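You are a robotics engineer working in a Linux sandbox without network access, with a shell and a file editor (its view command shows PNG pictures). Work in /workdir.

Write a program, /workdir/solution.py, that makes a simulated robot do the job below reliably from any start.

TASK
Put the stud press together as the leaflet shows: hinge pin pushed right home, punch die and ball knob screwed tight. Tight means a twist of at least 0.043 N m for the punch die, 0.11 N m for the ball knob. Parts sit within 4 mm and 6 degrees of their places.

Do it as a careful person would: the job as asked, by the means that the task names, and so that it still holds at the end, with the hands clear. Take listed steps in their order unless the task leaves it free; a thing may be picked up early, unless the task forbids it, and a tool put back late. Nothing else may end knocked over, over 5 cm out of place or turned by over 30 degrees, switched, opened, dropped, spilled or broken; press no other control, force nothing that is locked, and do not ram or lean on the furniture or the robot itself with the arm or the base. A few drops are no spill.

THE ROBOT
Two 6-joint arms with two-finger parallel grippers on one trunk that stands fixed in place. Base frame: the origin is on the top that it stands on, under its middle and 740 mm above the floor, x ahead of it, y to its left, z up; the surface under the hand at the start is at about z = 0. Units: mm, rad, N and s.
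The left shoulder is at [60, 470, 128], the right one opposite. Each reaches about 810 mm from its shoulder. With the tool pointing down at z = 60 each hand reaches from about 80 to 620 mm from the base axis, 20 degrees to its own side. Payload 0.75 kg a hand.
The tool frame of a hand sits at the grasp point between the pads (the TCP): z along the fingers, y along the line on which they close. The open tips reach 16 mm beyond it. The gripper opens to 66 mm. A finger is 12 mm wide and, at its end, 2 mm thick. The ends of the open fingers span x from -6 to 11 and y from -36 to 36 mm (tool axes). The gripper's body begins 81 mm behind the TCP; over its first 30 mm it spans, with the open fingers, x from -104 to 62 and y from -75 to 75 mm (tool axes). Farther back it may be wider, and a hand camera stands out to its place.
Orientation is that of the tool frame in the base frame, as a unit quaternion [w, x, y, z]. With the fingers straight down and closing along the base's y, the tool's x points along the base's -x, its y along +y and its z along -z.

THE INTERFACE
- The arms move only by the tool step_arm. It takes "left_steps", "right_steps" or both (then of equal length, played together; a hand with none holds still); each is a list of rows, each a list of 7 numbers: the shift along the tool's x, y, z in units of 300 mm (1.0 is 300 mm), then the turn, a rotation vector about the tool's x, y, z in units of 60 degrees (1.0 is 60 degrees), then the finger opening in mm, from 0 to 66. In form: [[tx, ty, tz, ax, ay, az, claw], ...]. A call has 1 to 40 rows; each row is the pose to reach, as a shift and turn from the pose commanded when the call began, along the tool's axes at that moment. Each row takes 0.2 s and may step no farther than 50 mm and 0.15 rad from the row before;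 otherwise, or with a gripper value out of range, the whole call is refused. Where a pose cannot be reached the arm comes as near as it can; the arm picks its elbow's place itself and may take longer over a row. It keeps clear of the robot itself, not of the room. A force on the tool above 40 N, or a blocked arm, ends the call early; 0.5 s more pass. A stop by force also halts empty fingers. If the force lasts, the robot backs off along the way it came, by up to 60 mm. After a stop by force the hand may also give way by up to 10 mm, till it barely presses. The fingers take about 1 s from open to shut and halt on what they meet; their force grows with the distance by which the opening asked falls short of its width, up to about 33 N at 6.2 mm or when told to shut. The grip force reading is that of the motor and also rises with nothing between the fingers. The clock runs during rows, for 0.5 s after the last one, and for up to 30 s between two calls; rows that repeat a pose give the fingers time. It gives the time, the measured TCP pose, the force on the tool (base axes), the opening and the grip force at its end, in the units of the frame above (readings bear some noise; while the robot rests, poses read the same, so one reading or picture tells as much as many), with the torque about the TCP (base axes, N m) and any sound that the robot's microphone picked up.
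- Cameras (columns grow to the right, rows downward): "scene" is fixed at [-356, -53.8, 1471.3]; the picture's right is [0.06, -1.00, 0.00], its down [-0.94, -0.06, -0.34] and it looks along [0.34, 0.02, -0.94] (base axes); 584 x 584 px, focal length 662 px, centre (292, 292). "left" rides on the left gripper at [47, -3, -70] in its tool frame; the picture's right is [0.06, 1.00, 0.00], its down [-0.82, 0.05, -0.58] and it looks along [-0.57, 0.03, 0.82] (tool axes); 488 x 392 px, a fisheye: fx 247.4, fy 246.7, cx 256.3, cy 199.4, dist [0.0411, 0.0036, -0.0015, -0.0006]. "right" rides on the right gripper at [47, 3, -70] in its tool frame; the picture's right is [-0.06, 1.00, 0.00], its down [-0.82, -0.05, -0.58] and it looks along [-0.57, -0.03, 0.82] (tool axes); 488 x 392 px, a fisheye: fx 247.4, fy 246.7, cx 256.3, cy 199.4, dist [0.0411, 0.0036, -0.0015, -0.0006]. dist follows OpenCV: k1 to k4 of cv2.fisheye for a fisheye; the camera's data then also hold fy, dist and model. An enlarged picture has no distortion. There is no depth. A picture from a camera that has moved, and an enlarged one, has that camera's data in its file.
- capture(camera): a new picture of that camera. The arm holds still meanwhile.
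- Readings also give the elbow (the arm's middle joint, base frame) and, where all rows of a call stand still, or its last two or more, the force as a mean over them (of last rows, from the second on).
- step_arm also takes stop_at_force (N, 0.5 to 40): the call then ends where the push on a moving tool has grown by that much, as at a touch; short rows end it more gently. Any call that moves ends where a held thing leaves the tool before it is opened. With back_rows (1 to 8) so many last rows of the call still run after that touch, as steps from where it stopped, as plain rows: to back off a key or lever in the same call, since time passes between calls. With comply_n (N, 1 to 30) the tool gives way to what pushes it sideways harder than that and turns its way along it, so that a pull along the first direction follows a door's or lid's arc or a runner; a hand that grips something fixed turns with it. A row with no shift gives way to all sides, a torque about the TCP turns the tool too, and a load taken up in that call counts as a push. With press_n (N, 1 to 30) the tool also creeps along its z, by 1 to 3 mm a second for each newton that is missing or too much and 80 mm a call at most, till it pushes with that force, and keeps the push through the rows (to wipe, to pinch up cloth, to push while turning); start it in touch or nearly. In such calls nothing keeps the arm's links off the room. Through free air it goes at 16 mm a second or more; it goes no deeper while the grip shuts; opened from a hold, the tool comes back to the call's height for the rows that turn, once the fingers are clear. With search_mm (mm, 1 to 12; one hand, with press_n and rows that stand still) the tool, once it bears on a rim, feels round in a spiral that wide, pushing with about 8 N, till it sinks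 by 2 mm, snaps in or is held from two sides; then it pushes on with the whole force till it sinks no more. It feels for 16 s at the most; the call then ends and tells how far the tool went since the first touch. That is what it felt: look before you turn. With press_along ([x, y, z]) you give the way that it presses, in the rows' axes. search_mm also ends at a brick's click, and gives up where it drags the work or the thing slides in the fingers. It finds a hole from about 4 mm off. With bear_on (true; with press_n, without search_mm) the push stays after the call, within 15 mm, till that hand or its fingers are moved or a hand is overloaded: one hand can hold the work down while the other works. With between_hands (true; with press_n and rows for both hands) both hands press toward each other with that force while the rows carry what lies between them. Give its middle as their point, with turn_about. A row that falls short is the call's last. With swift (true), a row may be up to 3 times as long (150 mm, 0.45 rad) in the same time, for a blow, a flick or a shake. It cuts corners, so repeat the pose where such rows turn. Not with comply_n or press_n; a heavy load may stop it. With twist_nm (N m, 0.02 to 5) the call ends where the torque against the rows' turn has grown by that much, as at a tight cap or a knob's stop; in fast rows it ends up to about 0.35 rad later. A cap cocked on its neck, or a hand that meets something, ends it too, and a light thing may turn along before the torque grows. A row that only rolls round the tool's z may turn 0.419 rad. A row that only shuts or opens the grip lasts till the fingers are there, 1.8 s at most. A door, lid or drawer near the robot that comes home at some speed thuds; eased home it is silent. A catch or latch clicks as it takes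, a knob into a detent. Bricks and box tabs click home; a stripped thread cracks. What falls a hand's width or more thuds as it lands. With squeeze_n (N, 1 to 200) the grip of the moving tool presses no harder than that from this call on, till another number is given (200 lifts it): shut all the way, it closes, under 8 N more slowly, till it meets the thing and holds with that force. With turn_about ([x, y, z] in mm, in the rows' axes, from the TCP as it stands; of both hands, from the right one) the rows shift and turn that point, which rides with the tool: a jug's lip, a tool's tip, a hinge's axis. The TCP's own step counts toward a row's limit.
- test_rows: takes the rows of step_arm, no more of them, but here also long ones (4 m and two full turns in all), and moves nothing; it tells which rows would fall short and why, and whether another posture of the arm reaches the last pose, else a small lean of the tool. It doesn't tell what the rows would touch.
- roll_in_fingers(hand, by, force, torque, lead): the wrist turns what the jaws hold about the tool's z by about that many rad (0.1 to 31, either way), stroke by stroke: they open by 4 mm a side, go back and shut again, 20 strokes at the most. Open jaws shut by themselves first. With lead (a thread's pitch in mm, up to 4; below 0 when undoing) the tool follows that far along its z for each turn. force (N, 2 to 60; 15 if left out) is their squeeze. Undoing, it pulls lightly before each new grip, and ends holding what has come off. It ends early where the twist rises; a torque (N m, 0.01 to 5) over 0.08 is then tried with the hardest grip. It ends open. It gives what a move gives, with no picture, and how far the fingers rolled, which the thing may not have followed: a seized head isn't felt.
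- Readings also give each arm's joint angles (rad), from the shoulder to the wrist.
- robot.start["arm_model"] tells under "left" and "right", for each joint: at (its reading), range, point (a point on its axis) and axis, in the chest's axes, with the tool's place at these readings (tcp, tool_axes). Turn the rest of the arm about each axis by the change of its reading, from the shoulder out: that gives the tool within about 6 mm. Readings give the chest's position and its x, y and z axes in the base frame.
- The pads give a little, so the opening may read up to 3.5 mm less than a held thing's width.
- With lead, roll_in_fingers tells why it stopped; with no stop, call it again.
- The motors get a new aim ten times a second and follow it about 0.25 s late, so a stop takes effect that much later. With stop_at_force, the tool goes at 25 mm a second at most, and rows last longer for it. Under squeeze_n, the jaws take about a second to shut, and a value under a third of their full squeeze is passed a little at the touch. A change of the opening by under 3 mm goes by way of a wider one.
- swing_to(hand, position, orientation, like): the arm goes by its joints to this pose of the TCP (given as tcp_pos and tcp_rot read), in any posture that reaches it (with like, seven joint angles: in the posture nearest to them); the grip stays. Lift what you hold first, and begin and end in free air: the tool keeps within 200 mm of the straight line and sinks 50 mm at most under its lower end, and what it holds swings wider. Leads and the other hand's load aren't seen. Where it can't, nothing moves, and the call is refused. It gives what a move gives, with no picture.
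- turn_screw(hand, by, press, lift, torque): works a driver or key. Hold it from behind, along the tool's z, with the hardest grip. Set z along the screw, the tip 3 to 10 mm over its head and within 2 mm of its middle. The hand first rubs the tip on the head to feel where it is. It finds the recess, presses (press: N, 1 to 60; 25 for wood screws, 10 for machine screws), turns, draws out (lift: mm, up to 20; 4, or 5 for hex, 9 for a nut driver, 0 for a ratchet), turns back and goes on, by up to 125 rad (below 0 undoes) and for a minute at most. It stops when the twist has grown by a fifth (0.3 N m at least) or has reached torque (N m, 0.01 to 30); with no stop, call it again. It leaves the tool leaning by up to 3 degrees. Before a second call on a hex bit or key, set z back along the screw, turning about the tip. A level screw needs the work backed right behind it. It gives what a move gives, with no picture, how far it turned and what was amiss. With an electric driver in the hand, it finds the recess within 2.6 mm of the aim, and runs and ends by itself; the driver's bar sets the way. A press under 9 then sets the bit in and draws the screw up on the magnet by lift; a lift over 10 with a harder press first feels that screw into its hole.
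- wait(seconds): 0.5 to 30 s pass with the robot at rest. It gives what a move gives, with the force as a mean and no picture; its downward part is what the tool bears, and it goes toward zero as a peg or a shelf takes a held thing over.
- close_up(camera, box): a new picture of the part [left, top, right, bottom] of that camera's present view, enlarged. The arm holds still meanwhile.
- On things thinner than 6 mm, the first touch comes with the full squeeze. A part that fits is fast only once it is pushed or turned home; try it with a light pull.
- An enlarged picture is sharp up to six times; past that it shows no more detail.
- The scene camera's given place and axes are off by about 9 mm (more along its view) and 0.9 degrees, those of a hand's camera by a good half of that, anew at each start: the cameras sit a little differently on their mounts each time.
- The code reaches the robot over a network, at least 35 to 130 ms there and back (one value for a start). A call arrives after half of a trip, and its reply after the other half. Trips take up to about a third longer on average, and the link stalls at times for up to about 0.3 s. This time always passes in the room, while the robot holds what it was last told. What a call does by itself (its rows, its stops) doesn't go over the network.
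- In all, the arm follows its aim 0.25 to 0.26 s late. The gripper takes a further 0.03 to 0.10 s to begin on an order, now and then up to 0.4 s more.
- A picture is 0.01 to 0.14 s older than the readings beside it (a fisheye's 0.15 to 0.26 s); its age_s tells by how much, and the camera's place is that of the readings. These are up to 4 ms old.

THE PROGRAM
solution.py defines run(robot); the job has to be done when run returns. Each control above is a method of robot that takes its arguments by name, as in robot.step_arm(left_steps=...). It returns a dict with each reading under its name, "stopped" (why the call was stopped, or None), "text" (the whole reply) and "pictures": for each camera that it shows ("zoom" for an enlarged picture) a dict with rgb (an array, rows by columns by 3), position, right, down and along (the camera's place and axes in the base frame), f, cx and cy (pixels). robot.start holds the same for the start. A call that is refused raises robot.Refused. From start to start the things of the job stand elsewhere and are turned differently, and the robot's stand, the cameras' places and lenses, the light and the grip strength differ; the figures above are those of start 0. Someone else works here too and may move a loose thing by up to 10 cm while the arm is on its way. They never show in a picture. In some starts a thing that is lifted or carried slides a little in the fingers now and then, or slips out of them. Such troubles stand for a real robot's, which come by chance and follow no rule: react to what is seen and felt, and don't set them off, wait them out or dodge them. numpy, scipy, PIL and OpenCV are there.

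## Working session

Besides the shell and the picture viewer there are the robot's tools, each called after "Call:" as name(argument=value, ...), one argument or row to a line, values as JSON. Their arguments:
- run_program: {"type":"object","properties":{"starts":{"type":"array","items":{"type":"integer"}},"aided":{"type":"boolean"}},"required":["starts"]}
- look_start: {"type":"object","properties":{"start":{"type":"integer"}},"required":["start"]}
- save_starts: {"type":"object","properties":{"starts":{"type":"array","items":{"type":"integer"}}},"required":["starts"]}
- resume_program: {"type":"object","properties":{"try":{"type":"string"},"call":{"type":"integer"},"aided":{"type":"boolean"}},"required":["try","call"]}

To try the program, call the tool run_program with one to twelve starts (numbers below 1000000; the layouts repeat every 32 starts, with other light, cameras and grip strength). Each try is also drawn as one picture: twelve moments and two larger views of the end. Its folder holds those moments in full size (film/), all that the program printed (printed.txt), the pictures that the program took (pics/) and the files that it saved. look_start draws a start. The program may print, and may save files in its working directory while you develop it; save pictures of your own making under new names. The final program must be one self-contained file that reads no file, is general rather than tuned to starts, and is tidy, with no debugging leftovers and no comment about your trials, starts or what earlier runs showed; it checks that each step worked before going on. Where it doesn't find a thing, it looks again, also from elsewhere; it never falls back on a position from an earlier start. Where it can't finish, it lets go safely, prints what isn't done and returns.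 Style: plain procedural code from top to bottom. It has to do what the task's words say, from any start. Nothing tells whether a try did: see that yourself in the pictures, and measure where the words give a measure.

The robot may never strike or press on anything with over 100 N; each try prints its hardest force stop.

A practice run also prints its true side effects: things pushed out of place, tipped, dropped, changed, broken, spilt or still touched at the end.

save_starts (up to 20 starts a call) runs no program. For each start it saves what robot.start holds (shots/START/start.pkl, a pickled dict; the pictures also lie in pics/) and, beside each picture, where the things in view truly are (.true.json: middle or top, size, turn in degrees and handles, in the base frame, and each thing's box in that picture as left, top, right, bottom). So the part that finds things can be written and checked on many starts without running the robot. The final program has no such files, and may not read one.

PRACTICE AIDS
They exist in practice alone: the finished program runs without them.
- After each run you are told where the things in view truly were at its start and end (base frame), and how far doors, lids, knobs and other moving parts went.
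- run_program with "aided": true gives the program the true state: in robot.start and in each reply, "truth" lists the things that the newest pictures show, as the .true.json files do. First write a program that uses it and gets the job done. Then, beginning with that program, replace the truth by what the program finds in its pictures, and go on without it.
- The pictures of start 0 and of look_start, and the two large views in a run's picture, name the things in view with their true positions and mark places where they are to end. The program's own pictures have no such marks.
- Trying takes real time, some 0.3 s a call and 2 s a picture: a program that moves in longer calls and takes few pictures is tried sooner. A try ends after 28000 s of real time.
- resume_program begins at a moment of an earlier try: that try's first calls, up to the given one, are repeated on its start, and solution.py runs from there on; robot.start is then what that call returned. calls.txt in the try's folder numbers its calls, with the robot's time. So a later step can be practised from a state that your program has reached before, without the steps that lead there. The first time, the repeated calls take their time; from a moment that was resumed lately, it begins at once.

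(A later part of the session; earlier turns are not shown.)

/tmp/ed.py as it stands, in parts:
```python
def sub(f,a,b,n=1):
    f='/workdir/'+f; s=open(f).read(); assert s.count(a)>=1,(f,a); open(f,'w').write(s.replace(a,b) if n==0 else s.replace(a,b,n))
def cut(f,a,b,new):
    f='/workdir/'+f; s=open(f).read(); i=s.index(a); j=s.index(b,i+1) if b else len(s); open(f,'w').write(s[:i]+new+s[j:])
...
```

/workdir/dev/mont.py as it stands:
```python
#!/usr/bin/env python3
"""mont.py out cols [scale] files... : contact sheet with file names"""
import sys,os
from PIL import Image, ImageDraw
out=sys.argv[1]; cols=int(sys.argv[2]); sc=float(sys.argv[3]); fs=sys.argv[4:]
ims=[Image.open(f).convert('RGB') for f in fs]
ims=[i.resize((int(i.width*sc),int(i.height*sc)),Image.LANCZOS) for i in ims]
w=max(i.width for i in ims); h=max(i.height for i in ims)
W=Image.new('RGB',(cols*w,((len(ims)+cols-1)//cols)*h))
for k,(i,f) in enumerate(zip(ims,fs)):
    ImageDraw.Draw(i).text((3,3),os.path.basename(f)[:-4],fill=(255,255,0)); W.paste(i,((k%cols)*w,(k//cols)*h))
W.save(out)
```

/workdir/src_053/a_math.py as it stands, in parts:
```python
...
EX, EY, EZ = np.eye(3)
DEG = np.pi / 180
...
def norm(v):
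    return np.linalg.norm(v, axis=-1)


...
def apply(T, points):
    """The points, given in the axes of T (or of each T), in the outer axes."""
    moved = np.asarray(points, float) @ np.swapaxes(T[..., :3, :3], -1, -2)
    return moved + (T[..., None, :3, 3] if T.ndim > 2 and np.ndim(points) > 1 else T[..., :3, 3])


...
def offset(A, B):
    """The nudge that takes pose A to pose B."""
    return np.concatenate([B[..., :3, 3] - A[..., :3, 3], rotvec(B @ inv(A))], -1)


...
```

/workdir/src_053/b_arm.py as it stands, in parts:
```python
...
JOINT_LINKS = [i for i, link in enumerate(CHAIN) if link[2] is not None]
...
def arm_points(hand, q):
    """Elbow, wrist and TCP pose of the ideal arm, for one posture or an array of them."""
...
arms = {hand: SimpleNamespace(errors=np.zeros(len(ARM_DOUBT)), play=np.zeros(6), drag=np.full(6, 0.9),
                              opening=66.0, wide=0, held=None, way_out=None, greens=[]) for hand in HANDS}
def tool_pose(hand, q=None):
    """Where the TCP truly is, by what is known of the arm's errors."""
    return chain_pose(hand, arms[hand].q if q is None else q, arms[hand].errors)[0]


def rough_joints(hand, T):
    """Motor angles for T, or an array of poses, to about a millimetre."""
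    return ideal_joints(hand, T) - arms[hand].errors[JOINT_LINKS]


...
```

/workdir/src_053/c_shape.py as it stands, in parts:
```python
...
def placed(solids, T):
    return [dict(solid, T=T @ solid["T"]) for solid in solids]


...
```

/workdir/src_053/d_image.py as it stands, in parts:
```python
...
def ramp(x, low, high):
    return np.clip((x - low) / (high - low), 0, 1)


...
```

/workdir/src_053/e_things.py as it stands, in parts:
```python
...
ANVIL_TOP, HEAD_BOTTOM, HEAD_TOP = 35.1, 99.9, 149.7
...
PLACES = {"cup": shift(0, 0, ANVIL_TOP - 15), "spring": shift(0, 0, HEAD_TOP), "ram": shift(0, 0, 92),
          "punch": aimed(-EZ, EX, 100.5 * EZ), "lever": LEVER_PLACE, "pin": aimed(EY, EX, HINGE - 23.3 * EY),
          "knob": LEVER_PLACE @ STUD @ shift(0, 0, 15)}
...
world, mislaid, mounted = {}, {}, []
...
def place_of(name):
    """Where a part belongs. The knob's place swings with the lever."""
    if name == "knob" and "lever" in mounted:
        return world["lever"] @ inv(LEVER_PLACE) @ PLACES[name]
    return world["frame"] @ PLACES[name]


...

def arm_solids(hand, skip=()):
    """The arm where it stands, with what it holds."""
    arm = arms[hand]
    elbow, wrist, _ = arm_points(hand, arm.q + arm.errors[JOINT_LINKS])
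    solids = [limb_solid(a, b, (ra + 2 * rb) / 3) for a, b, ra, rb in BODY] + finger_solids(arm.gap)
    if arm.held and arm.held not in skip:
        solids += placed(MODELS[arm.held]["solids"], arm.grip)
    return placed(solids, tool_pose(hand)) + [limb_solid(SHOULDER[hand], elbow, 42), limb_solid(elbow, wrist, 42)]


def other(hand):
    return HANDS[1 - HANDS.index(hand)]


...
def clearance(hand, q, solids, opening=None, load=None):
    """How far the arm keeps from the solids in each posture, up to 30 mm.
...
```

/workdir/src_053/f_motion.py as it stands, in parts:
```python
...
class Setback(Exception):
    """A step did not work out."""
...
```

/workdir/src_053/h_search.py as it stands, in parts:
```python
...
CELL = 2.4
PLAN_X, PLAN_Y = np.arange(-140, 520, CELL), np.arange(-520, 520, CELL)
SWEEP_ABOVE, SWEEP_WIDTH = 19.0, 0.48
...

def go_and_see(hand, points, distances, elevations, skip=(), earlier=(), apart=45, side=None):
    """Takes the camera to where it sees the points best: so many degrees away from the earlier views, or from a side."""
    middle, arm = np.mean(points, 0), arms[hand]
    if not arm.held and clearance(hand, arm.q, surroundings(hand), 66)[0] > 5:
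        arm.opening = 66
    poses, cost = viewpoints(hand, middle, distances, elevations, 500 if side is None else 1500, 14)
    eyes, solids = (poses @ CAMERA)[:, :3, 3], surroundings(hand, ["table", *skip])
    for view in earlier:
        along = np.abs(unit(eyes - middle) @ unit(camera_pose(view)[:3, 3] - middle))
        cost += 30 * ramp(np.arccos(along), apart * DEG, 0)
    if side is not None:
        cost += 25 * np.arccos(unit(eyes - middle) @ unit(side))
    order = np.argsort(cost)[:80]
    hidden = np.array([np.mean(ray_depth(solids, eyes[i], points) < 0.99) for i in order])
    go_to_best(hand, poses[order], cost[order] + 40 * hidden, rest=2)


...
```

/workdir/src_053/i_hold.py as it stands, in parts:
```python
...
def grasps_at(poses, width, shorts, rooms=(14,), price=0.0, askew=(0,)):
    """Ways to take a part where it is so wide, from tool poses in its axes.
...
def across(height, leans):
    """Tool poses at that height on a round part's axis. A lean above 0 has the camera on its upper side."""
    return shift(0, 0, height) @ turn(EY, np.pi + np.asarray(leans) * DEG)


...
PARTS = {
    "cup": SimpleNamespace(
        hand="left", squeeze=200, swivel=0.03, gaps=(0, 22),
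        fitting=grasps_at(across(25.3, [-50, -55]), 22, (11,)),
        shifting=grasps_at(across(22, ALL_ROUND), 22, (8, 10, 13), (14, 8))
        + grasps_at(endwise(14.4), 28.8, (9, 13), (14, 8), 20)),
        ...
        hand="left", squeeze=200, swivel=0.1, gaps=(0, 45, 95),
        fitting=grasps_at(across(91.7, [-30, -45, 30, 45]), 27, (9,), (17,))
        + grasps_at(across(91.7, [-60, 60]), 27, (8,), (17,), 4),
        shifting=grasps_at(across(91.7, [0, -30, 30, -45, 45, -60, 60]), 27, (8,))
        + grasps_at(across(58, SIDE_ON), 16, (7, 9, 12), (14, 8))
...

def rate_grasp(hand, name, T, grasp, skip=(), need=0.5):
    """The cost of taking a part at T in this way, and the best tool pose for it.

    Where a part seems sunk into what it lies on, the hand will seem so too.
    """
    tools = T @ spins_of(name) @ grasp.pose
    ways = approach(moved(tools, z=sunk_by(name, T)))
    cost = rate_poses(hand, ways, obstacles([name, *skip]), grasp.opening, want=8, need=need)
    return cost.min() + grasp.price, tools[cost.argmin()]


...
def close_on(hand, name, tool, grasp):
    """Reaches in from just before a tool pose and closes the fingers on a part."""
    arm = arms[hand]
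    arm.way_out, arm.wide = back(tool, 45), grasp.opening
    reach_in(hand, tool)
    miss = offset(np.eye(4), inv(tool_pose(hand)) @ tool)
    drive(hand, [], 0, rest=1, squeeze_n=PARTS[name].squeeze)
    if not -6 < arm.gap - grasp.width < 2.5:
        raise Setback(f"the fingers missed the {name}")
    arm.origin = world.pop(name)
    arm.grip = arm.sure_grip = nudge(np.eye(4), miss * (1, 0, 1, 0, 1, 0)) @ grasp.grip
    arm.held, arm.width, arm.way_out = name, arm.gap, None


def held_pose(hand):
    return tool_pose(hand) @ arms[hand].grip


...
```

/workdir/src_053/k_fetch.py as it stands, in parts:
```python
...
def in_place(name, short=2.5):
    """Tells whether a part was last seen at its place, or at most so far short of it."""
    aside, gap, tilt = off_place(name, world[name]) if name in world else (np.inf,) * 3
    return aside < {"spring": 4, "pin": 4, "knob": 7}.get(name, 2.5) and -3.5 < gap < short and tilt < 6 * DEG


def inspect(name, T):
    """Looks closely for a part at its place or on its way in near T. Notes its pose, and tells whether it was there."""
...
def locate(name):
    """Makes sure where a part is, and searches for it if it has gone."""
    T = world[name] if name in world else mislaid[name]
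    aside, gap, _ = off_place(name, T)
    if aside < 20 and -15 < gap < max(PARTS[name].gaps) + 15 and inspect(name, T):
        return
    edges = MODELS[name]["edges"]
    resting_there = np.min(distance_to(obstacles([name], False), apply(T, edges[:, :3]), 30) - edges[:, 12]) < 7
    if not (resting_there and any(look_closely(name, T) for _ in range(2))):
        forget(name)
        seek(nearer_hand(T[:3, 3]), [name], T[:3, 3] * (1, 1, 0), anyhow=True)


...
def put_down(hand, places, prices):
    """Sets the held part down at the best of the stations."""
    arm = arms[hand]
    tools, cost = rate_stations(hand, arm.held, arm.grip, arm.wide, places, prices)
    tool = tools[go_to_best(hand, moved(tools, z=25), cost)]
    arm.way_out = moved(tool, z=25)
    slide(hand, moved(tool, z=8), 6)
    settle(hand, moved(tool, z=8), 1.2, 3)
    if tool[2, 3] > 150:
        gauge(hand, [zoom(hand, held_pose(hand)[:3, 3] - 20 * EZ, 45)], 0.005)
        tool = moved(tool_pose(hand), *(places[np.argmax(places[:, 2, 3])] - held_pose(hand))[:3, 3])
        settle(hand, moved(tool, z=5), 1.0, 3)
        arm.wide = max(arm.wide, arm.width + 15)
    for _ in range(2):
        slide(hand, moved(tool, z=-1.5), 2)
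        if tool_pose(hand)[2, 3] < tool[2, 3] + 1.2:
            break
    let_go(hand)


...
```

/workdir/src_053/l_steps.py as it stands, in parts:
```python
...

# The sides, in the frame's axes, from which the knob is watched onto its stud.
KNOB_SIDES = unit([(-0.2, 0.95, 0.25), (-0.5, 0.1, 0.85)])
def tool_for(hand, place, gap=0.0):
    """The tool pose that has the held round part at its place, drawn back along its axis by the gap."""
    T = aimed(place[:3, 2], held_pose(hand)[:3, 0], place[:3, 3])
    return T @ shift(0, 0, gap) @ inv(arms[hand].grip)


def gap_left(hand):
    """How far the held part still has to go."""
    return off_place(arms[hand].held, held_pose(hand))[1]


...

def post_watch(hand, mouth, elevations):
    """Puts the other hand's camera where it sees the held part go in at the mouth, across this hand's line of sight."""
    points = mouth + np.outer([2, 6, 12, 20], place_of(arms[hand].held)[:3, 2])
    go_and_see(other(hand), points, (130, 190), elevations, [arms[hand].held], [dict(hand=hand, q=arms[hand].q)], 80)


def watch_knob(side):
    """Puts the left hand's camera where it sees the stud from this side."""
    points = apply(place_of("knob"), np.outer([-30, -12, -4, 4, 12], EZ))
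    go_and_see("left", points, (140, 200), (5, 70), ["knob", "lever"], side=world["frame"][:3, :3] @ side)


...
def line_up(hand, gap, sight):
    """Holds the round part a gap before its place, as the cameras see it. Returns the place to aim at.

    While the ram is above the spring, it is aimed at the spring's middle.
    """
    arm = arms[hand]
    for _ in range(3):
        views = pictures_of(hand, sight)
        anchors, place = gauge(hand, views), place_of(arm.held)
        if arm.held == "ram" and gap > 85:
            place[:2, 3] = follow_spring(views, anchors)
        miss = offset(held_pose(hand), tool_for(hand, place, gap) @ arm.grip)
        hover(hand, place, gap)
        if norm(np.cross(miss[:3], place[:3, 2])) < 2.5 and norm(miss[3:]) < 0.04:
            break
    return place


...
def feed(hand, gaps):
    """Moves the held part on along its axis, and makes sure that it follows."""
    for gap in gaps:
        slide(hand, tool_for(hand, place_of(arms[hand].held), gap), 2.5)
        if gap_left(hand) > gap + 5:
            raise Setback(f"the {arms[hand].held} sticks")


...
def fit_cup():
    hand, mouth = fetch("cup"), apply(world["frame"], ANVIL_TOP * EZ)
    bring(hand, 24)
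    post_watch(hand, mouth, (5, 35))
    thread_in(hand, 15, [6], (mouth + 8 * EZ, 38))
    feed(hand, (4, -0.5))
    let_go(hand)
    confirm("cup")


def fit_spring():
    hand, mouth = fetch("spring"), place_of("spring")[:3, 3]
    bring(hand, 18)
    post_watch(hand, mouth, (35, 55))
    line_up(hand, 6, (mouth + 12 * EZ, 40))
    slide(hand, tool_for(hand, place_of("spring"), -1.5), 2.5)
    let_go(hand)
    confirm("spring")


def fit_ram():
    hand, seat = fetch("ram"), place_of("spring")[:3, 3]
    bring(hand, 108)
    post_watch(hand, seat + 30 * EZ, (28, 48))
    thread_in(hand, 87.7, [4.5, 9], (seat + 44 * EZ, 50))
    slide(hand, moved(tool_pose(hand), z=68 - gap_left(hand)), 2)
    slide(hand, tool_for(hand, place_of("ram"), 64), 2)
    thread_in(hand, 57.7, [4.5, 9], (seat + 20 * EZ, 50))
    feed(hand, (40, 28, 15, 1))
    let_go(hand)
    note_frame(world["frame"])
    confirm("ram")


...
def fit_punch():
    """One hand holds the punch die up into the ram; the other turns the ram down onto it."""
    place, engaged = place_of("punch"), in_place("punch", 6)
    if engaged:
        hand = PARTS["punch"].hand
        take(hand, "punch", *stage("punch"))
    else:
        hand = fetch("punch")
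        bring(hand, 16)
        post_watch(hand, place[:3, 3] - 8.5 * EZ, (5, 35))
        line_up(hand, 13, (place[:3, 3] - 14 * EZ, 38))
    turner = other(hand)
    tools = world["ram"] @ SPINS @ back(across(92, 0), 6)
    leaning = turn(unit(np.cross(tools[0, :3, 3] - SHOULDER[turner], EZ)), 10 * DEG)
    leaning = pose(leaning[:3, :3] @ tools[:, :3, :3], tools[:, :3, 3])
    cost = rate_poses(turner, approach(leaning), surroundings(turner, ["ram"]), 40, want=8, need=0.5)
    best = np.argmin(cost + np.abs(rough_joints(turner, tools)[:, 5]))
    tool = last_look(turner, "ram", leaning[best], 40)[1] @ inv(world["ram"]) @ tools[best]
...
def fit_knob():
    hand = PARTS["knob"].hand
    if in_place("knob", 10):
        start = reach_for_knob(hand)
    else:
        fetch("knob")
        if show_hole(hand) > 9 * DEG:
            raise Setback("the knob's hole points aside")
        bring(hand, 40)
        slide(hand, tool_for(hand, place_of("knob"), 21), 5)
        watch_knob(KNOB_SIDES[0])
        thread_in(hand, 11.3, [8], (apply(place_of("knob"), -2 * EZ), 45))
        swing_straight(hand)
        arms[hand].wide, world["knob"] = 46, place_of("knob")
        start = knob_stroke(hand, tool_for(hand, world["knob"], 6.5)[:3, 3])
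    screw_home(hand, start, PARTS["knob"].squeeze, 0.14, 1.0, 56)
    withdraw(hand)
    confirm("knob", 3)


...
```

```bash
cd /workdir && cat runs/05[123]_*/settle.txt | awk '$3==0.5 && $4==5 {print $8}' | sort -n | awk '{a[NR]=$1} END {print NR, a[int(NR*.5)], a[int(NR*.9)], a[int(NR*.97)]}'; grep -H "" runs/05[123]_*/settle.txt | awk '$3==0.5 && $4==5 && $8>2.0 {print $1,$2,$7,$8}' | sed 's/.settle.txt//' | tr '\n' ';'; echo; sed -n 563,590p runs/053_start18/log.txt | cut -c1-230; grep -B14 -A40 "knob does not sit" runs/053_start21/log.txt | cut -c1-230
```

```text
507 0.5 1.7 2.6
runs/051_start67:230 l 4.8 2.4;runs/051_start70:466 l 1.2 4.3;runs/051_start71:419 l 7.2 2.3;runs/051_start71:438 l 3.0 2.5;runs/051_start73:207 l 5.1 3.0;runs/051_start74:166 l 10.0 2.1;runs/051_start77:128 l 1.7 2.1;runs/051_start77:189 l 0.6 2.6;runs/051_start77:216 l 4.3 3.3;runs/051_start77:225 l 6.5 2.8;runs/052_start102:188 l 6.3 2.9;runs/052_start105:200 l 6.0 2.3;runs/052_start109:383 l 1.6 2.3;runs/052_start110:554 l 2.3 2.2;runs/052_start111:207 l 3.5 2.1;runs/053_start16:185 l 3.1 2.6;runs/053_start16:210 l 1.4 2.6;runs/053_start16:215 l 3.6 4.8;runs/053_start16:306 l 1.4 2.4;runs/053_start16:311 l 3.3 2.6;runs/053_start16:334 l 1.0 2.8;runs/053_start16:381 l 1.8 2.1;runs/053_start17:192 l 5.8 3.3;runs/053_start18:321 l 3.7 3.1;runs/053_start18:328 l 13.9 3.9;runs/053_start18:335 l 2.9 3.8;runs/053_start18:343 l 4.4 6.9;runs/053_start18:700 l 2.4 2.2;runs/053_start22:179 l 5.2 5.3;runs/053_start26:491 l 3.8 2.5;runs/053_start27:199 l 1.8 2.3;
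[900 2024s]      > step_arm {'twist_nm': 0.14} stopped in row 3 (right hand): the torque grew by the amount asked; the commanded pose is now the measured one []
[900 2024s]   roll ['right', 4.57, 'q5', -1.63, 'T', 0.13, 'gap', 28.6, 17.3, 'tcp', [146.8, -3.7, 263.7]]
[903 2028s]  >> locate knob
[908 2040s]        fit lever [906, 908] 0.83 moved [-0.0, -0.5, -1.3, 0.1, 1.8, 0.4]
[908 2040s]        fit lever [906] 0.71 moved [2.2, 0.2, -2.7, 0.0, 0.0, 0.0]
[908 2040s]        fit lever [908] 0.93 moved [-2.3, -1.9, 2.7, 0.0, -0.0, -0.1]
[908 2040s]   anchors_for ['knob', [0.15, 0.15], [148.7, 2.5, 259.1]]
[908 2040s]        fit knob [906, 908] 0.47 moved [-5.1, -3.5, 6.2, 0.0, -0.0, 0.0]
[908 2040s]        fit knob [906, 908] 0.49 moved [-9.6, -2.7, 7.2, -0.0, 0.0, -0.0]
[908 2040s]        fit knob [906, 908] 0.31 moved [-11.4, -0.7, 5.3, -0.0, 0.0, -0.0]
[908 2040s]   inspect ['knob', False, [[295.7, -139.4, 264.7], 'z', [0.55, -0.68, 0.48], 'aside 6.2 gap 1.0 tilt 1.5', 'TRUE [291.0, -147.0, 266.0] in frame [148.2, -4.2, 266.0] yaw 42.0 tilt 61']]
[912 2049s]        fit knob [910, 912] 0.97 moved [-4.3, -2.8, 0.3, 0.2, -0.5, -0.2]
[912 2049s]   find_hole None
[912 2049s]   find_hole None
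[912 2049s]   look_closely ['knob', True, [[291.4, -142.2, 264.9], 'z', [0.55, -0.68, 0.49], 'aside 9.8 gap 0.5 tilt 1.9', 'TRUE [291.0, -147.0, 266.0] in frame [148.2, -4.2, 266.0] yaw 42.0 tilt 61']]
[912 2049s]  !!! SETBACK the knob does not sit right whole>fit_knob>confirm>_sb
[912 2049s] >> clear_hands
[917 2060s] search_frame [True, 0.83, [172.7, 11.6], -50.89]
[917 2060s] >> locate knob
[922 2069s]       fit lever [920, 922] 0.98 moved [-0.7, -0.8, 0.1, -0.1, 0.0, -1.0]
[922 2069s]       fit lever [920] 0.98 moved [-0.7, -0.3, 0.7, -0.0, -0.0, 0.0]
[922 2069s]       fit lever [922] 0.96 moved [-0.2, -0.8, -0.2, 0.0, 0.0, -0.0]
[922 2069s]  anchors_for ['knob', [0.15, 0.15], [147.1, -4.5, 265.0]]
[922 2069s]       fit knob [920, 922] 0.91 moved [0.1, 0.3, -0.5, 0.0, 0.0, -0.0]
[922 2069s]       fit knob [920, 922] 0.9 moved [-3.1, 4.4, -3.4, 0.0, 0.0, -0.0]
[922 2069s]       fit knob [920, 922] 0.32 moved [-8.3, 3.3, 1.0, -0.0, -0.0, 0.0]
[922 2069s]  inspect ['knob', True, [[292.4, -142.3, 264.5], 'z', [0.54, -0.69, 0.48], 'aside 0.5 gap -0.4 tilt 0.0', 'TRUE [291.0, -147.0, 266.0] in frame [148.2, -4.2, 266.0] yaw 42.0 tilt 61']]
[922 2069s] >> fit_knob
[589 1298s]   roll ['right', 4.49, 'q5', -1.72, 'T', 0.22, 'gap', 29.6, 19.6, 'tcp', [150.0, 0.6, 264.4]]
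[592 1301s]  >> locate knob
[597 1313s]        fit lever [595, 597] 0.9 moved [0.8, -0.6, -0.9, 0.7, 1.1, 1.5]
[597 1313s]        fit lever [595] 0.82 moved [1.5, -1.2, -3.5, 0.0, -0.1, 0.0]
[597 1313s]        fit lever [597] 0.94 moved [-0.3, -0.5, 3.8, -0.0, 0.0, -0.1]
[597 1313s]   anchors_for ['knob', [0.15, 0.15], [149.3, 5.8, 259.4]]
[597 1313s]        fit knob [595, 597] 0.41 moved [-4.2, -4.8, 8.1, 0.0, -0.0, 0.0]
[597 1313s]        fit knob [595, 597] 0.42 moved [-7.2, 1.5, 1.9, -0.0, -0.0, 0.0]
[597 1313s]        fit knob [595, 597] 0.42 moved [-8.9, 0.7, 5.1, 0.0, -0.0, 0.0]
[597 1313s]   inspect ['knob', False, [[292.7, -143.4, 264.7], 'z', [0.57, -0.66, 0.48], 'aside 8.1 gap 0.3 tilt 1.9', 'TRUE [300.0, -142.0, 266.0] in frame [148.5, 0.8, 266.0] yaw -28.0 tilt 61']]
[601 1321s]        fit knob [599, 601] 0.95 moved [1.5, 0.7, 0.3, -0.0, 0.2, 0.0]
[601 1321s]   find_hole None
[601 1321s]   find_hole None
[601 1321s]   look_closely ['knob', True, [[294.2, -142.8, 264.9], 'z', [0.57, -0.66, 0.48], 'aside 7.2 gap 0.8 tilt 1.8', 'TRUE [300.0, -142.0, 266.0] in frame [148.5, 0.8, 266.0] yaw -28.0 tilt 61']]
[601 1321s]  !!! SETBACK the knob does not sit right whole>fit_knob>confirm>_sb
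[601 1321s] >> clear_hands
[606 1330s] search_frame [True, 0.7, [165.9, 5.5], -49.38]
[606 1330s] >> locate knob
[611 1342s]       fit lever [609, 611] 0.85 moved [0.3, -0.4, 1.1, 0.1, 0.1, 0.2]
[611 1342s]       fit lever [609] 0.95 moved [-0.4, 0.3, -0.1, 0.0, -0.0, 0.0]
[611 1342s]       fit lever [611] 0.69 moved [0.5, -0.6, 1.5, -0.0, 0.0, -0.0]
[611 1342s]  anchors_for ['knob', [0.15, 0.15], [147.6, 0.8, 265.4]]
[611 1342s]       fit knob [609, 611] 0.87 moved [0.4, 0.4, -0.7, -0.0, -0.0, 0.0]
[611 1342s]       fit knob [609, 611] 0.85 moved [-3.0, 4.4, -3.6, -0.0, -0.0, 0.0]
[611 1342s]       fit knob [609, 611] 0.3 moved [-7.6, 4.4, -1.2, -0.0, -0.0, -0.0]
[611 1342s]  inspect ['knob', True, [[294.3, -142.1, 264.7], 'z', [0.57, -0.66, 0.48], 'aside 0.9 gap -0.4 tilt 0.0', 'TRUE [300.0, -142.0, 266.0] in frame [148.5, 0.8, 266.0] yaw -28.0 tilt 61']]
[611 1342s] >> fit_knob
[611 1342s]  >> reach_for_knob right
[613 1352s]        fit knob [613] 0.6 moved [0.5, -0.8, -1.6, 0.0, 0.0, -0.0]
[615 1354s]  >> screw_home right 24 0.14 1.0 56
[616 1355s]   roll ['right', 0.0, 'q5', -1.8, 'T', 0.06, 'gap', 46.0, 0.1, 'tcp', [150.7, 1.2, 264.7]]
[618 1358s]      > step_arm {'twist_nm': 0.14} stopped in row 3 (right hand): the torque grew by the amount asked; the commanded pose is now the measured one []
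[618 1358s]   roll ['right', 4.5, 'q5', -1.7, 'T', 0.19, 'gap', 29.2, 19.3, 'tcp', [149.8, 1.4, 264.8]]
[621 1361s]   roll ['right', -0.09, 'q5', -1.79, 'T', 0.08, 'gap', 46.4, 0.0, 'tcp', [149.8, 1.4, 264.8]]
[626 1367s]      > step_arm {'twist_nm': 0.14} stopped in row 3 (right hand): the torque grew by the amount asked; the commanded pose is now the measured one []
[626 1367s]   roll ['right', 4.49, 'q5', -1.7, 'T', 0.19, 'gap', 29.2, 19.4, 'tcp', [150.0, 2.1, 264.6]]
[629 1371s]  >> locate knob
[633 1377s]        fit lever [631, 633] 0.9 moved [0.0, 0.1, 0.4, 0.3, -0.0, 1.2]
[633 1377s]        fit lever [631] 0.91 moved [0.2, -0.6, 0.8, 0.1, 0.1, -0.1]
[633 1377s]        fit lever [633] 0.93 moved [0.0, 0.4, -0.1, -0.0, -0.0, 0.0]
[633 1377s]   anchors_for ['knob', [0.15, 0.15], [147.1, 4.0, 264.4]]
[633 1377s]        fit knob [631, 633] 0.91 moved [0.9, 0.1, -0.4, 0.0, 0.0, -0.0]
[633 1377s]        fit knob [631, 633] 0.9 moved [-2.6, 3.9, -3.3, 0.0, 0.0, -0.0]
[633 1377s]        fit knob [631, 633] 0.35 moved [-5.1, 1.2, -0.4, -0.0, -0.0, 0.0]
[633 1377s]   inspect ['knob', True, [[296.8, -140.0, 263.9], 'z', [0.58, -0.66, 0.48], 'aside 1.0 gap 0.3 tilt 0.0', 'TRUE [302.0, -139.0, 265.0] in frame [147.6, 4.3, 265.0] yaw -27.0 tilt 61']]
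[633 1377s] CHECKPOINT knob call 633 real 1880 cpu 138
[633 1377s] >> straighten_lever
[637 1390s]       fit frame [635] 0.78 moved [-0.1, -0.2, 0.7, -0.0, 0.1, 0.4]
[637 1390s]       fit frame [637] 0.76 moved [1.0, -0.4, 1.1, -0.1, -0.1, 0.2]
[637 1390s]       fit lever [635, 637] 0.87 moved [0.4, 0.2, 0.1, 0.1, -0.0, 0.8]
[637 1390s]  lever_sway [3.09, [147.1, 3.1, 264.6], 'TRUE [302.0, -139.0, 265.0] in frame [147.6, 4.3, 265.0] yaw -27.0 tilt 61']
[637 1390s]  >> reach_for_knob right
[640 1403s]        fit knob [640] 0.99 moved [1.7, -0.6, -2.7, 0.0, 0.0, 0.0]
[643 1408s]  swing from [147.1, 3.1, 264.6] TRUE [302.0, -140.0, 265.0] in frame [148.3, 3.6, 265.0] yaw -27.0 tilt 61 tcp [151.1, 4.3, 261.6]
[645 1409s]  swung TRUE [300.0, -141.0, 266.0] in frame [147.8, 1.4, 266.0] yaw -27.0 tilt 61 tcp [150.9, 1.2, 262.5]
```

```bash
cd /workdir && ls runs/053_start20 runs/053_start20/film | head -40; python3 dev/mont.py /tmp/m.png 2 1.0 start0/pics/000_scene.png $(ls runs/053_start20/film/* | tail -1); sed -n '/ram slipped/,$p' runs/053_start20/log.txt | cut -c1-200 | grep -v "  fit " | head -60
```

```text
runs/053_start20:
calls.txt
cp_cup.pkl
cp_frame.pkl
cp_seen.pkl
cp_spring.pkl
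film
film.png
fits
lens.pkl
log.txt
moves.pkl
pics
printed.txt
settle.txt
solution.py
views

runs/053_start20/film:
00_0s.png
01_57s.png
02_146s.png
03_248s.png
04_394s.png
05_600s.png
06_937s.png
07_1173s.png
08_1488s.png
09_1904s.png
10_2518s.png
11_2825s.png
[478 860s]   !!! SETBACK the ram slipped out of the left hand whole>fit_ram>bring>go_to_best>drive>send>_sb
[478 860s] >> clear_hands
[483 869s] search_frame [True, 0.78, [172.1, 10.2], -50.46]
[483 869s] >> locate ram
[483 869s]  >> seek left ['ram'] [393.9, 189.5, 0.0]
[489 880s]   still_there ['die tray', True]
[489 880s]   still_there ['lever tray', True]
[489 880s]   still_there ['punch', True]
[489 880s]   still_there ['lever', True]
[489 880s]   still_there ['knob', True]
[489 880s]   spot ('ram', [(0.45, 0.65, [269.0, 226.0, 24.0]), (0.42, 0.63, [254.0, 235.0, 36.0])])
[493 893s]   look_closely ['ram', False, None]
[497 899s]   look_closely ['ram', False, None]
[499 906s]   spot ('ram', [(0.22, 0.49, [359.0, 145.0, 9.0]), (0.18, 0.47, [357.0, 60.0, 10.0])])
[501 922s]   spot ('ram', [(0.22, 0.49, [359.0, 145.0, 9.0]), (0.19, 0.41, [360.0, 28.0, 16.0])])
[505 942s]   look_closely ['ram', False, None]
[507 949s]   spot ('ram', [(0.19, 0.51, [118.0, 145.0, 66.0]), (0.21, 0.43, [358.0, 60.0, 13.0])])
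[511 969s]   look_closely ['ram', False, None]
[513 976s]   still_there ['die tray', True]
[513 976s]   still_there ['lever tray', True]
[513 976s]   still_there ['punch', True]
[513 976s]   still_there ['lever', True]
[513 976s]   still_there ['knob', True]
[513 976s]   spot ('ram', [(0.22, 0.55, [161.0, 285.0, 34.0]), (0.23, 0.54, [114.0, 284.0, 45.0])])
[517 997s]   look_closely ['ram', False, None]
[521 1003s]   look_closely ['ram', False, None]
[524 1011s]   spot ('ram', [(0.3, 0.33, [358.0, -59.0, 58.0]), (0.2, 0.37, [354.0, -85.0, 58.0])])
[529 1040s]   look_closely ['ram', False, None]
[533 1046s]   look_closely ['ram', False, None]
[536 1060s]   spot ('ram', [(0.27, 0.47, [213.0, 282.0, 15.0]), (0.22, 0.45, [144.0, 283.0, 23.0])])
[541 1090s]   look_closely ['ram', False, None]
[545 1096s]   look_closely ['ram', False, None]
[548 1109s]   spot ('ram', [(0.15, 0.48, [224.0, 147.0, 18.0]), (0.24, 0.4, [358.0, 25.0, 16.0])])
[553 1155s]   look_closely ['ram', False, None]
[557 1164s]   look_closely ['ram', False, None]
[560 1173s]   spot ('ram', [(0.19, 0.33, [354.0, 70.0, 21.0]), (0.25, 0.29, [114.0, 242.0, 28.0])])
[565 1214s]   look_closely ['ram', False, None]
[567 1223s]   spot ('ram', [(0.13, 0.34, [386.0, 193.0, 52.0]), (0.16, 0.33, [164.0, 144.0, 54.0])])
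[571 1260s]   look_closely ['ram', False, None]
[575 1270s]   look_closely ['ram', False, None]
[577 1277s]   spot ('ram', [(0.22, 0.4, [64.0, 197.0, 22.0]), (0.11, 0.36, [467.0, 195.0, 51.0])])
[581 1314s]   look_closely ['ram', False, None]
[585 1324s]   look_closely ['ram', False, None]
[587 1334s]   spot ('ram', [(0.19, 0.33, [67.0, 245.0, 22.0]), (0.17, 0.28, [355.0, 45.0, 18.0])])
[591 1370s]   look_closely ['ram', False, None]
[593 1380s]   spot ('ram', [(0.23, 0.34, [356.0, 101.0, 29.0]), (0.23, 0.31, [-62.0, 87.0, 10.0])])
[597 1420s]   look_closely ['ram', False, None]
[601 1433s]   look_closely ['ram', False, None]
[604 1451s]   spot ('ram', [(0.28, 0.52, [-62.0, -429.0, 27.0]), (0.24, 0.53, [-80.0, -429.0, 28.0])])
[608 1488s]   look_closely ['ram', False, None]
[612 1496s]   look_closely ['ram', False, None]
[614 1507s]   spot ('ram', [(0.21, 0.44, [232.0, -285.0, 19.0]), (0.24, 0.36, [-70.0, -369.0, 12.0])])
[618 1543s]   look_closely ['ram', False, None]
[622 1552s]   look_closely ['ram', False, None]
[624 1562s]   spot ('ram', [(0.21, 0.4, [235.0, -255.0, 31.0]), (0.16, 0.39, [255.0, -154.0, 19.0])])
[628 1597s]   look_closely ['ram', False, None]
[632 1604s]   look_closely ['ram', False, None]
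[632 1604s]   !!! SETBACK not found: ram whole>locate>seek>_sb
[632 1604s] >> clear_hands
[637 1614s] search_frame [True, 0.88, [172.8, 9.9], -50.36]
```

View /tmp/m.png

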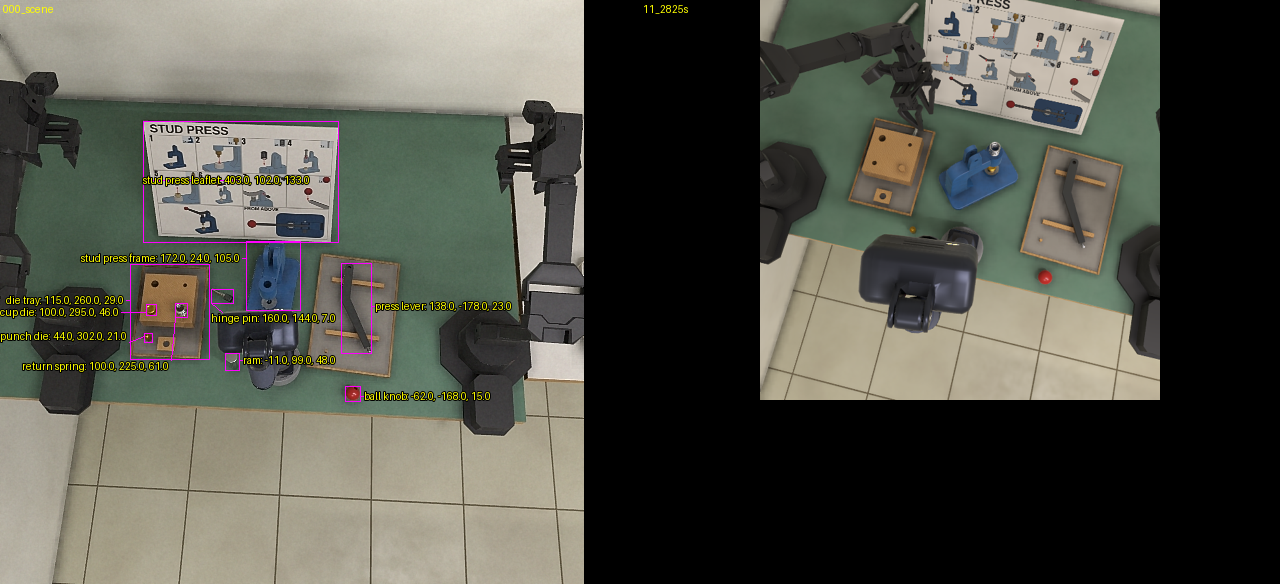

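```bash
cd /workdir && cat > /tmp/e1.py <<'E'
exec(open('/workdir/dev/ed.py').read())
# 1. the watcher keeps off the mover's further way
sub('src/e_things.py','''def arm_solids(hand, skip=()):
    """The arm where it stands, with what it holds."""
    arm = arms[hand]
    elbow, wrist, _ = arm_points(hand, arm.q + arm.errors[JOINT_LINKS])
''','''def arm_solids(hand, skip=(), q=None):
    """The arm with what it holds, where it stands or in the posture q."""
    arm = arms[hand]
    elbow, wrist, _ = arm_points(hand, (arm.q if q is None else q) + arm.errors[JOINT_LINKS])
''')
sub('src/e_things.py','return placed(solids, tool_pose(hand)) + [','return placed(solids, tool_pose(hand, q)) + [')
sub('src/h_search.py','''def go_and_see(hand, points, distances, elevations, skip=(), earlier=(), apart=45, side=None):
    """Takes the camera to where it sees the points best: so many degrees away from the earlier views, or from a side."""
''','''def go_and_see(hand, points, distances, elevations, skip=(), earlier=(), apart=45, side=None, shun=()):
    """Takes the camera to where it sees the points best: so many degrees away from the earlier views, or from a side.

    The hand keeps out of the solids to `shun`, where it can.
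    """
''')
sub('src/h_search.py','''    order = np.argsort(cost)[:80]
''','''    if shun and len(poses):
        cost += 60 * ramp(clearance(hand, rough_joints(hand, poses), shun), 22, 8)
    order = np.argsort(cost)[:80]
''')
cut('src/l_steps.py','def post_watch(','def watch_knob(','''def way_ahead(hand):
    """The room that the arm takes on the rest of the held part's way."""
    name = arms[hand].held
    tools = [tool_for(hand, place_of(name), gap) for gap in np.arange(0, max(gap_left(hand), 1), 30)]
    return [solid for tool in tools for solid in arm_solids(hand, [name], rough_joints(hand, tool))]


def post_watch(hand):
    """Puts the other hand's camera where it sees the held part go in, across this hand's line of sight."""
    name = arms[hand].held
    mouth, elevations = WATCHES[name]
    points = apply(world["frame"], mouth * EZ) + np.outer([2, 6, 12, 20], place_of(name)[:3, 2])
    own_view = dict(hand=hand, q=arms[hand].q)
    go_and_see(other(hand), points, (130, 190), elevations, [name], [own_view], 80, shun=way_ahead(hand))


''')
sub('src/l_steps.py','''# The sides, in the frame's axes, from which the knob''','''# At what height on the ram's axis a part is watched going in, and from how many degrees above.
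WATCHES = {"cup": (ANVIL_TOP, (5, 35)), "spring": (HEAD_TOP, (35, 55)), "ram": (HEAD_TOP + 30, (28, 48)),
           "punch": (92, (5, 35))}

# The sides, in the frame's axes, from which the knob''')
sub('src/l_steps.py','''        miss = offset(held_pose(hand), tool_for(hand, place, gap) @ arm.grip)
''','''        if arm.held in WATCHES and clearance(other(hand), arms[other(hand)].q, way_ahead(hand))[0] < 6:
            post_watch(hand)
        miss = offset(held_pose(hand), tool_for(hand, place, gap) @ arm.grip)
''')
sub('src/l_steps.py','post_watch(hand, mouth, (5, 35))','post_watch(hand)')
sub('src/l_steps.py','post_watch(hand, mouth, (35, 55))','post_watch(hand)')
sub('src/l_steps.py','post_watch(hand, seat + 30 * EZ, (28, 48))','post_watch(hand)')
sub('src/l_steps.py','post_watch(hand, place[:3, 3] - 8.5 * EZ, (5, 35))','post_watch(hand)')
# 2. ram grasps
sub('src/i_hold.py','''        fitting=grasps_at(across(91.7, [-30, -45, 30, 45]), 27, (9,), (17,))
        + grasps_at(across(91.7, [-60, 60]), 27, (8,), (17,), 4),
''','''        fitting=grasps_at(across(91.7, [-30, -45]), 27, (9,), (17,))
        + grasps_at(across(91.7, [30, 45]), 27, (9,), (17,), 8)
        + grasps_at(across(91.7, [-60]), 27, (8,), (17,), 4) + grasps_at(across(91.7, [60]), 27, (8,), (17,), 10),
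''')
# 3. feed
sub('src/l_steps.py','''    """Moves the held part on along its axis, and makes sure that it follows."""''','''    """Moves the held part on along its axis, as far as it follows."""''')
sub('src/l_steps.py','''            raise Setback(f"the {arms[hand].held} sticks")
''','''            return
''')
# 4. put_down
sub('src/k_fetch.py','if tool_pose(hand)[2, 3] < tool[2, 3] + 1.2:','if tool_pose(hand)[2, 3] < tool[2, 3] + 1.2 or arm.force[2] > 12:')
# 6. misses
sub('src/i_hold.py','''def rate_grasp(''','''# The tool poses in which the fingers have shut on nothing.
misses = []


def rate_grasp(''')
sub('src/i_hold.py','''    return cost.min() + grasp.price, tools[cost.argmin()]
''','''    for miss in misses:
        apart = offset(miss, tools)
        cost += 25 * ramp(norm(apart[:, :3]), 30, 15) * ramp(norm(apart[:, 3:]), 45 * DEG, 10 * DEG)
    return cost.min() + grasp.price, tools[cost.argmin()]
''')
sub('src/i_hold.py','''        raise Setback(f"the fingers missed the {name}")
''','''        misses.append(tool)
        raise Setback(f"the fingers missed the {name}")
''')
# knob on its stud
sub('src/l_steps.py','''    if in_place("knob", 10):
''','''    if norm((world["knob"] - world["frame"] @ PLACES["knob"])[:3, 3]) < 25:
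''')
sub('src/k_fetch.py','''    if aside < 20 and -15 < gap < max(PARTS[name].gaps) + 15 and inspect(name, T):
''','''    if aside < 20 and -15 < gap < max(PARTS[name].gaps) + 15 and (inspect(name, T) or inspect(name, T)):
''')
sub('src/h_search.py','PLAN_X, PLAN_Y = np.arange(-140, 520, CELL)','PLAN_X, PLAN_Y = np.arange(-140, 650, CELL)')
E
python3 /tmp/e1.py; grep -n "def ramp" -A4 src/*.py; grep -n "def distance_to" -A28 src/c_shape.py; cat /tmp/near.py; sed -n '/fit_punch$/,/fingers missed/p' runs/053_start17/log.txt | head -30 | cut -c1-330
```

```text
src/d_image.py:51:def ramp(x, low, high):
src/d_image.py-52-    return np.clip((x - low) / (high - low), 0, 1)
src/d_image.py-53-
src/d_image.py-54-
src/d_image.py-55-def balanced(rgb, greens):
143:def distance_to(solids, points, far=1e3):
144-    """Each point's distance from the nearest solid, up to `far`; negative inside."""
145-    best = np.full(len(points), float(far))
146-    for solid in solids:
147-        low, high = solid["box"]
148-        middle = apply(solid["T"], (low + high) / 2)
149-        extent = np.abs(solid["T"][:3, :3]) @ (high - low) / 2 + far
150-        i = np.flatnonzero(np.abs(points[:, 2] - middle[2]) < extent[2])
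151-        i = i[np.all(np.abs(points[i, :2] - middle[:2]) < extent[:2], 1)]
152-        if not len(i):
153-            continue
154-        p = apply(inv(solid["T"]), points[i])
155-        if "radius" in solid:
156-            side = norm(p[:, :2]) - solid["radius"]
157-        elif "square" in solid:
158-            over = np.abs(p[:, :2] - (low + high)[:2] / 2) - (high - low)[:2] / 2 + solid["bevel"]
159-            side = norm(np.maximum(over, 0)) + np.minimum(over.max(1), 0)
160-        else:
161-            a = solid["corners"]
162-            run, d = np.roll(a, -1, 0) - a, p[:, None, :2] - a
163-            t = np.clip(np.sum(d * run, 2) / np.sum(run * run, 1), 0, 1)
164-            side = norm(d - t[..., None] * run).min(1)
165-            crosses = (d[..., 1] < 0) != (d[..., 1] < run[:, 1])
166-            left = (run[:, 0] * d[..., 1] - run[:, 1] * d[..., 0]) * run[:, 1] > 0
167-            side = np.where(np.sum(crosses & left, 1) % 2, -side, side)
168-        cap = np.maximum(solid["low"] - p[:, 2], p[:, 2] - solid["high"])
169-        gap = np.hypot(np.maximum(side, 0), np.maximum(cap, 0)) + np.minimum(np.maximum(side, cap), 0)
170-        best[i] = np.minimum(best[i], gap - solid["bevel"])
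171-    return best
exec(open('/workdir/dev/core.py').read())
import re,bisect
for d in sorted(glob.glob('/workdir/runs/'+sys.argv[1]+'_start*')):
    run=os.path.basename(d); setcp(run,'frame')
    L=[(int(l[1:].split()[0]),l.split('>>')[1].strip()[:14]) for l in open(d+'/log.txt') if '>> fit_' in l or '>> straight' in l or '>> set_frame' in l or '>> clear' in l]
    leaf=placed(MODELS['leaflet']['solids'],world['leaflet']); f=open(d+'/moves.pkl','rb'); out={}
    for a in arms.values(): a.held=None
    while 1:
        try: n,k,kw,r=pickle.load(f)
        except EOFError: break
        if k!='step_arm': continue
        for h in HANDS: arms[h].q=np.delete(r[h+'_joint angles'],2)*JOINT_SIGN[h]; arms[h].gap=r[h+'_finger_gap']
        h='left' if 'left_steps' in kw else 'right'
        step=[s for m,s in L if m<n][-1:] or ['look']
        for tag,sol in (('arms',arm_solids(other(h))),('leaf',leaf),('room',ROOM[:5])):
            g=float(clearance(h,arms[h].q,sol,arms[h].gap)[0])
            if g<(8 if tag=='arms' else 4): out[tag,step[0]]=min(out.get((tag,step[0]),(99,0)),(round(g,1),n))
    print(run,out)
[248 595s] >> fit_punch
[248 595s]  choose_grasp ['punch', inf, '']
[248 595s]  >> restage punch
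[248 595s]   >> take left punch
[249 608s]       > step_arm {} None ["left hand out of reach, approached as far as the arm can: row 40 (row 40: the arm would meet the robot's body; short by 2.0 mm and 0.052 rad)"]
[252 611s]         fit punch [252] 0.61 moved [0.8, -1.0, 2.3, 0.0, 0.0, -0.1]
[253 612s]       > step_arm {} None ["left hand out of reach, approached as far as the arm can: row 1 (row 1: the arm would meet the robot's body; short by 6.0 mm and 0.0 rad)"]
[254 613s]       > step_arm {} None ["left hand out of reach, approached as far as the arm can: row 1 (row 1: the arm would meet the robot's body; short by 3.0 mm and 0.0 rad)"]
[255 614s]       > step_arm {} None ["left hand out of reach, approached as far as the arm can: row 1 (row 1: the arm would meet the robot's body; short by 4.0 mm and 0.0 rad)"]
[256 615s]       > step_arm {} None ["left hand out of reach, approached as far as the arm can: row 1 (row 1: the arm would meet the robot's body; short by 4.0 mm and 0.0 rad)"]
[257 616s]       > step_arm {} None ["left hand out of reach, approached as far as the arm can: row 1 (row 1: the arm would meet the robot's body; short by 4.0 mm and 0.0 rad)"]
[258 616s]       > step_arm {} None ["left hand out of reach, approached as far as the arm can: row 1 (row 1: the arm would meet the robot's body; short by 4.0 mm and 0.0 rad)"]
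[259 617s]       > step_arm {} None ["left hand out of reach, approached as far as the arm can: row 1 (row 1: the arm would meet the robot's body; short by 4.0 mm and 0.0 rad)"]
[260 618s]       > step_arm {} None ["left hand out of reach, approached as far as the arm can: row 1 (row 1: the arm would meet the robot's body; short by 4.0 mm and 0.0 rad)"]
[261 620s]    !!! SETBACK the fingers missed the punch whole>fit_punch>fetch>stage>restage>take>close_on>_sb
[272 652s] >> fit_punch
[272 652s]  choose_grasp ['punch', inf, '']
[272 652s]  >> restage punch
[272 652s]   >> take left punch
[275 672s]         fit punch [275] 0.91 moved [-0.8, 0.9, 0.2, -0.1, 0.1, 0.0]
[276 673s]       > step_arm {} None ["left hand out of reach, approached as far as the arm can: row 2 (row 2: the arm would meet the robot's body; short by 6.0 mm and 0.0 rad)"]
[277 674s]       > step_arm {} None ["left hand out of reach, approached as far as the arm can: row 1 (row 1: the arm would meet the robot's body; short by 4.0 mm and 0.0 rad)"]
[278 674s]       > step_arm {} None ["left hand out of reach, approached as far as the arm can: row 1 (row 1: the arm would meet the robot's body; short by 4.0 mm and 0.0 rad)"]
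[279 675s]       > step_arm {} None ["left hand out of reach, approached as far as the arm can: row 1 (row 1: the arm would meet the robot's body; short by 4.0 mm and 0.0 rad)"]
[280 676s]       > step_arm {} None ["left hand out of reach, approached as far as the arm can: row 1 (row 1: the arm would meet the robot's body; short by 4.0 mm and 0.0 rad)"]
[281 677s]       > step_arm {} None ["left hand out of reach, approached as far as the arm can: row 1 (row 1: the arm would meet the robot's body; short by 4.0 mm and 0.0 rad)"]
[282 678s]       > step_arm {} None ["left hand out of reach, approached as far as the arm can: row 1 (row 1: the arm would meet the robot's body; short by 4.0 mm and 0.0 rad)"]
[283 678s]       > step_arm {} None ["left hand out of reach, approached as far as the arm can: row 1 (row 1: the arm would meet the robot's body; short by 4.0 mm and 0.0 rad)"]
[284 680s]    !!! SETBACK the fingers missed the punch whole>fit_punch>fetch>stage>restage>take>close_on>_sb
[294 701s] >> fit_punch
```

```bash
cd /workdir && for f in runs/05[123]_*/log.txt; do grep -A9 ">> bring left 16" $f | grep -m1 "gauge punch" | awk -v f=$f '{$1="";$2="";print substr(f,6,12),$0}'; done | cut -c1-120
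```

```text
051_start64/   gauge punch aside 2.2 gap 14.7 tilt 2.0 lag [-0.4 1.3 -0.7] fingers 13.7
051_start65/   gauge punch aside 5.6 gap 19.9 tilt 2.4 lag [-0.2 0.2 1.6] fingers 13.3
051_start67/   gauge punch aside 0.2 gap 16.3 tilt 1.1 lag [-0.6 0.8 -1. ] fingers 13.7
051_start68/   gauge punch aside 1.9 gap 15.3 tilt 2.8 lag [-0.7 0.2 -0.7] fingers 13.7
051_start70/   gauge punch aside 2.8 gap 16.3 tilt 2.7 lag [ 0.1 -1.5 0.7] fingers 13.6
051_start71/   gauge punch aside 2.8 gap 14.6 tilt 0.3 lag [ 0.6 0.2 -0.4] fingers 13.7
051_start72/   gauge punch aside 0.2 gap 16.6 tilt 0.1 lag [-0.2 1. 0.2] fingers 13.6
051_start73/   gauge punch aside 3.1 gap 18.4 tilt 1.2 lag [ 0.8 -1.7 2.8] fingers 13.6
051_start74/   gauge punch aside 1.5 gap 14.2 tilt 2.5 lag [-2.7 0.2 -1.6] fingers 13.7
051_start75/   gauge punch aside 1.3 gap 19.6 tilt 0.7 lag [-1.4 0.6 -1.9] fingers 13.7
052_start102   gauge punch aside 1.0 gap 15.9 tilt 1.7 lag [-0.6 1. -1.6] fingers 13.7
052_start105   gauge punch aside 2.3 gap 16.9 tilt 2.4 lag [-2.5 0.2 -0.9] fingers 13.8
052_start108   gauge punch aside 1.1 gap 16.4 tilt 1.7 lag [ 0.4 0.7 -0.5] fingers 13.7
052_start109   gauge punch aside 5.0 gap 16.5 tilt 2.0 lag [-1. -2.1 -0. ] fingers 13.6
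052_start110   gauge punch aside 4.2 gap 18.6 tilt 8.0 lag [ 0.4 -0.1 0. ] fingers 13.7
052_start111   gauge punch aside 1.6 gap 15.7 tilt 0.7 lag [0.6 0.9 0.6] fingers 13.5
052_start96/   gauge punch aside 1.6 gap 20.2 tilt 0.7 lag [-0.4 0.5 1.9] fingers 13.8
052_start98/   gauge punch aside 2.3 gap 15.3 tilt 0.4 lag [-2.6 1.1 -1. ] fingers 13.6
053_start17/   gauge punch aside 2.0 gap 14.3 tilt 2.5 lag [-0.3 0.1 -1.1] fingers 13.7
053_start18/   gauge punch aside 3.6 gap 9.7 tilt 2.1 lag [-4.4 -3. -5.7] fingers 13.5
053_start19/   gauge punch aside 1.3 gap 14.1 tilt 1.4 lag [-1.2 -0.1 -1.5] fingers 13.5
053_start21/   gauge punch aside 5.4 gap 16.2 tilt 2.4 lag [-1. -0.6 -0.3] fingers 13.3
053_start22/   gauge punch aside 2.6 gap 13.8 tilt 1.1 lag [-2. 1.6 -4.6] fingers 13.7
053_start23/   gauge punch aside 1.2 gap 18.9 tilt 0.7 lag [-0.9 -0.7 3.4] fingers 13.7
053_start24/   gauge punch aside 3.9 gap 13.2 tilt 2.4 lag [-0.6 0.5 -1.5] fingers 13.7
053_start25/   gauge punch aside 1.9 gap 15.2 tilt 1.7 lag [-0.8 -0.8 -0.1] fingers 13.7
053_start26/   gauge punch aside 1.8 gap 16.0 tilt 1.4 lag [-0.6 1. -0.2] fingers 13.5
053_start27/   gauge punch aside 2.9 gap 16.4 tilt 0.7 lag [2.8 0.5 1.1] fingers 13.8
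```

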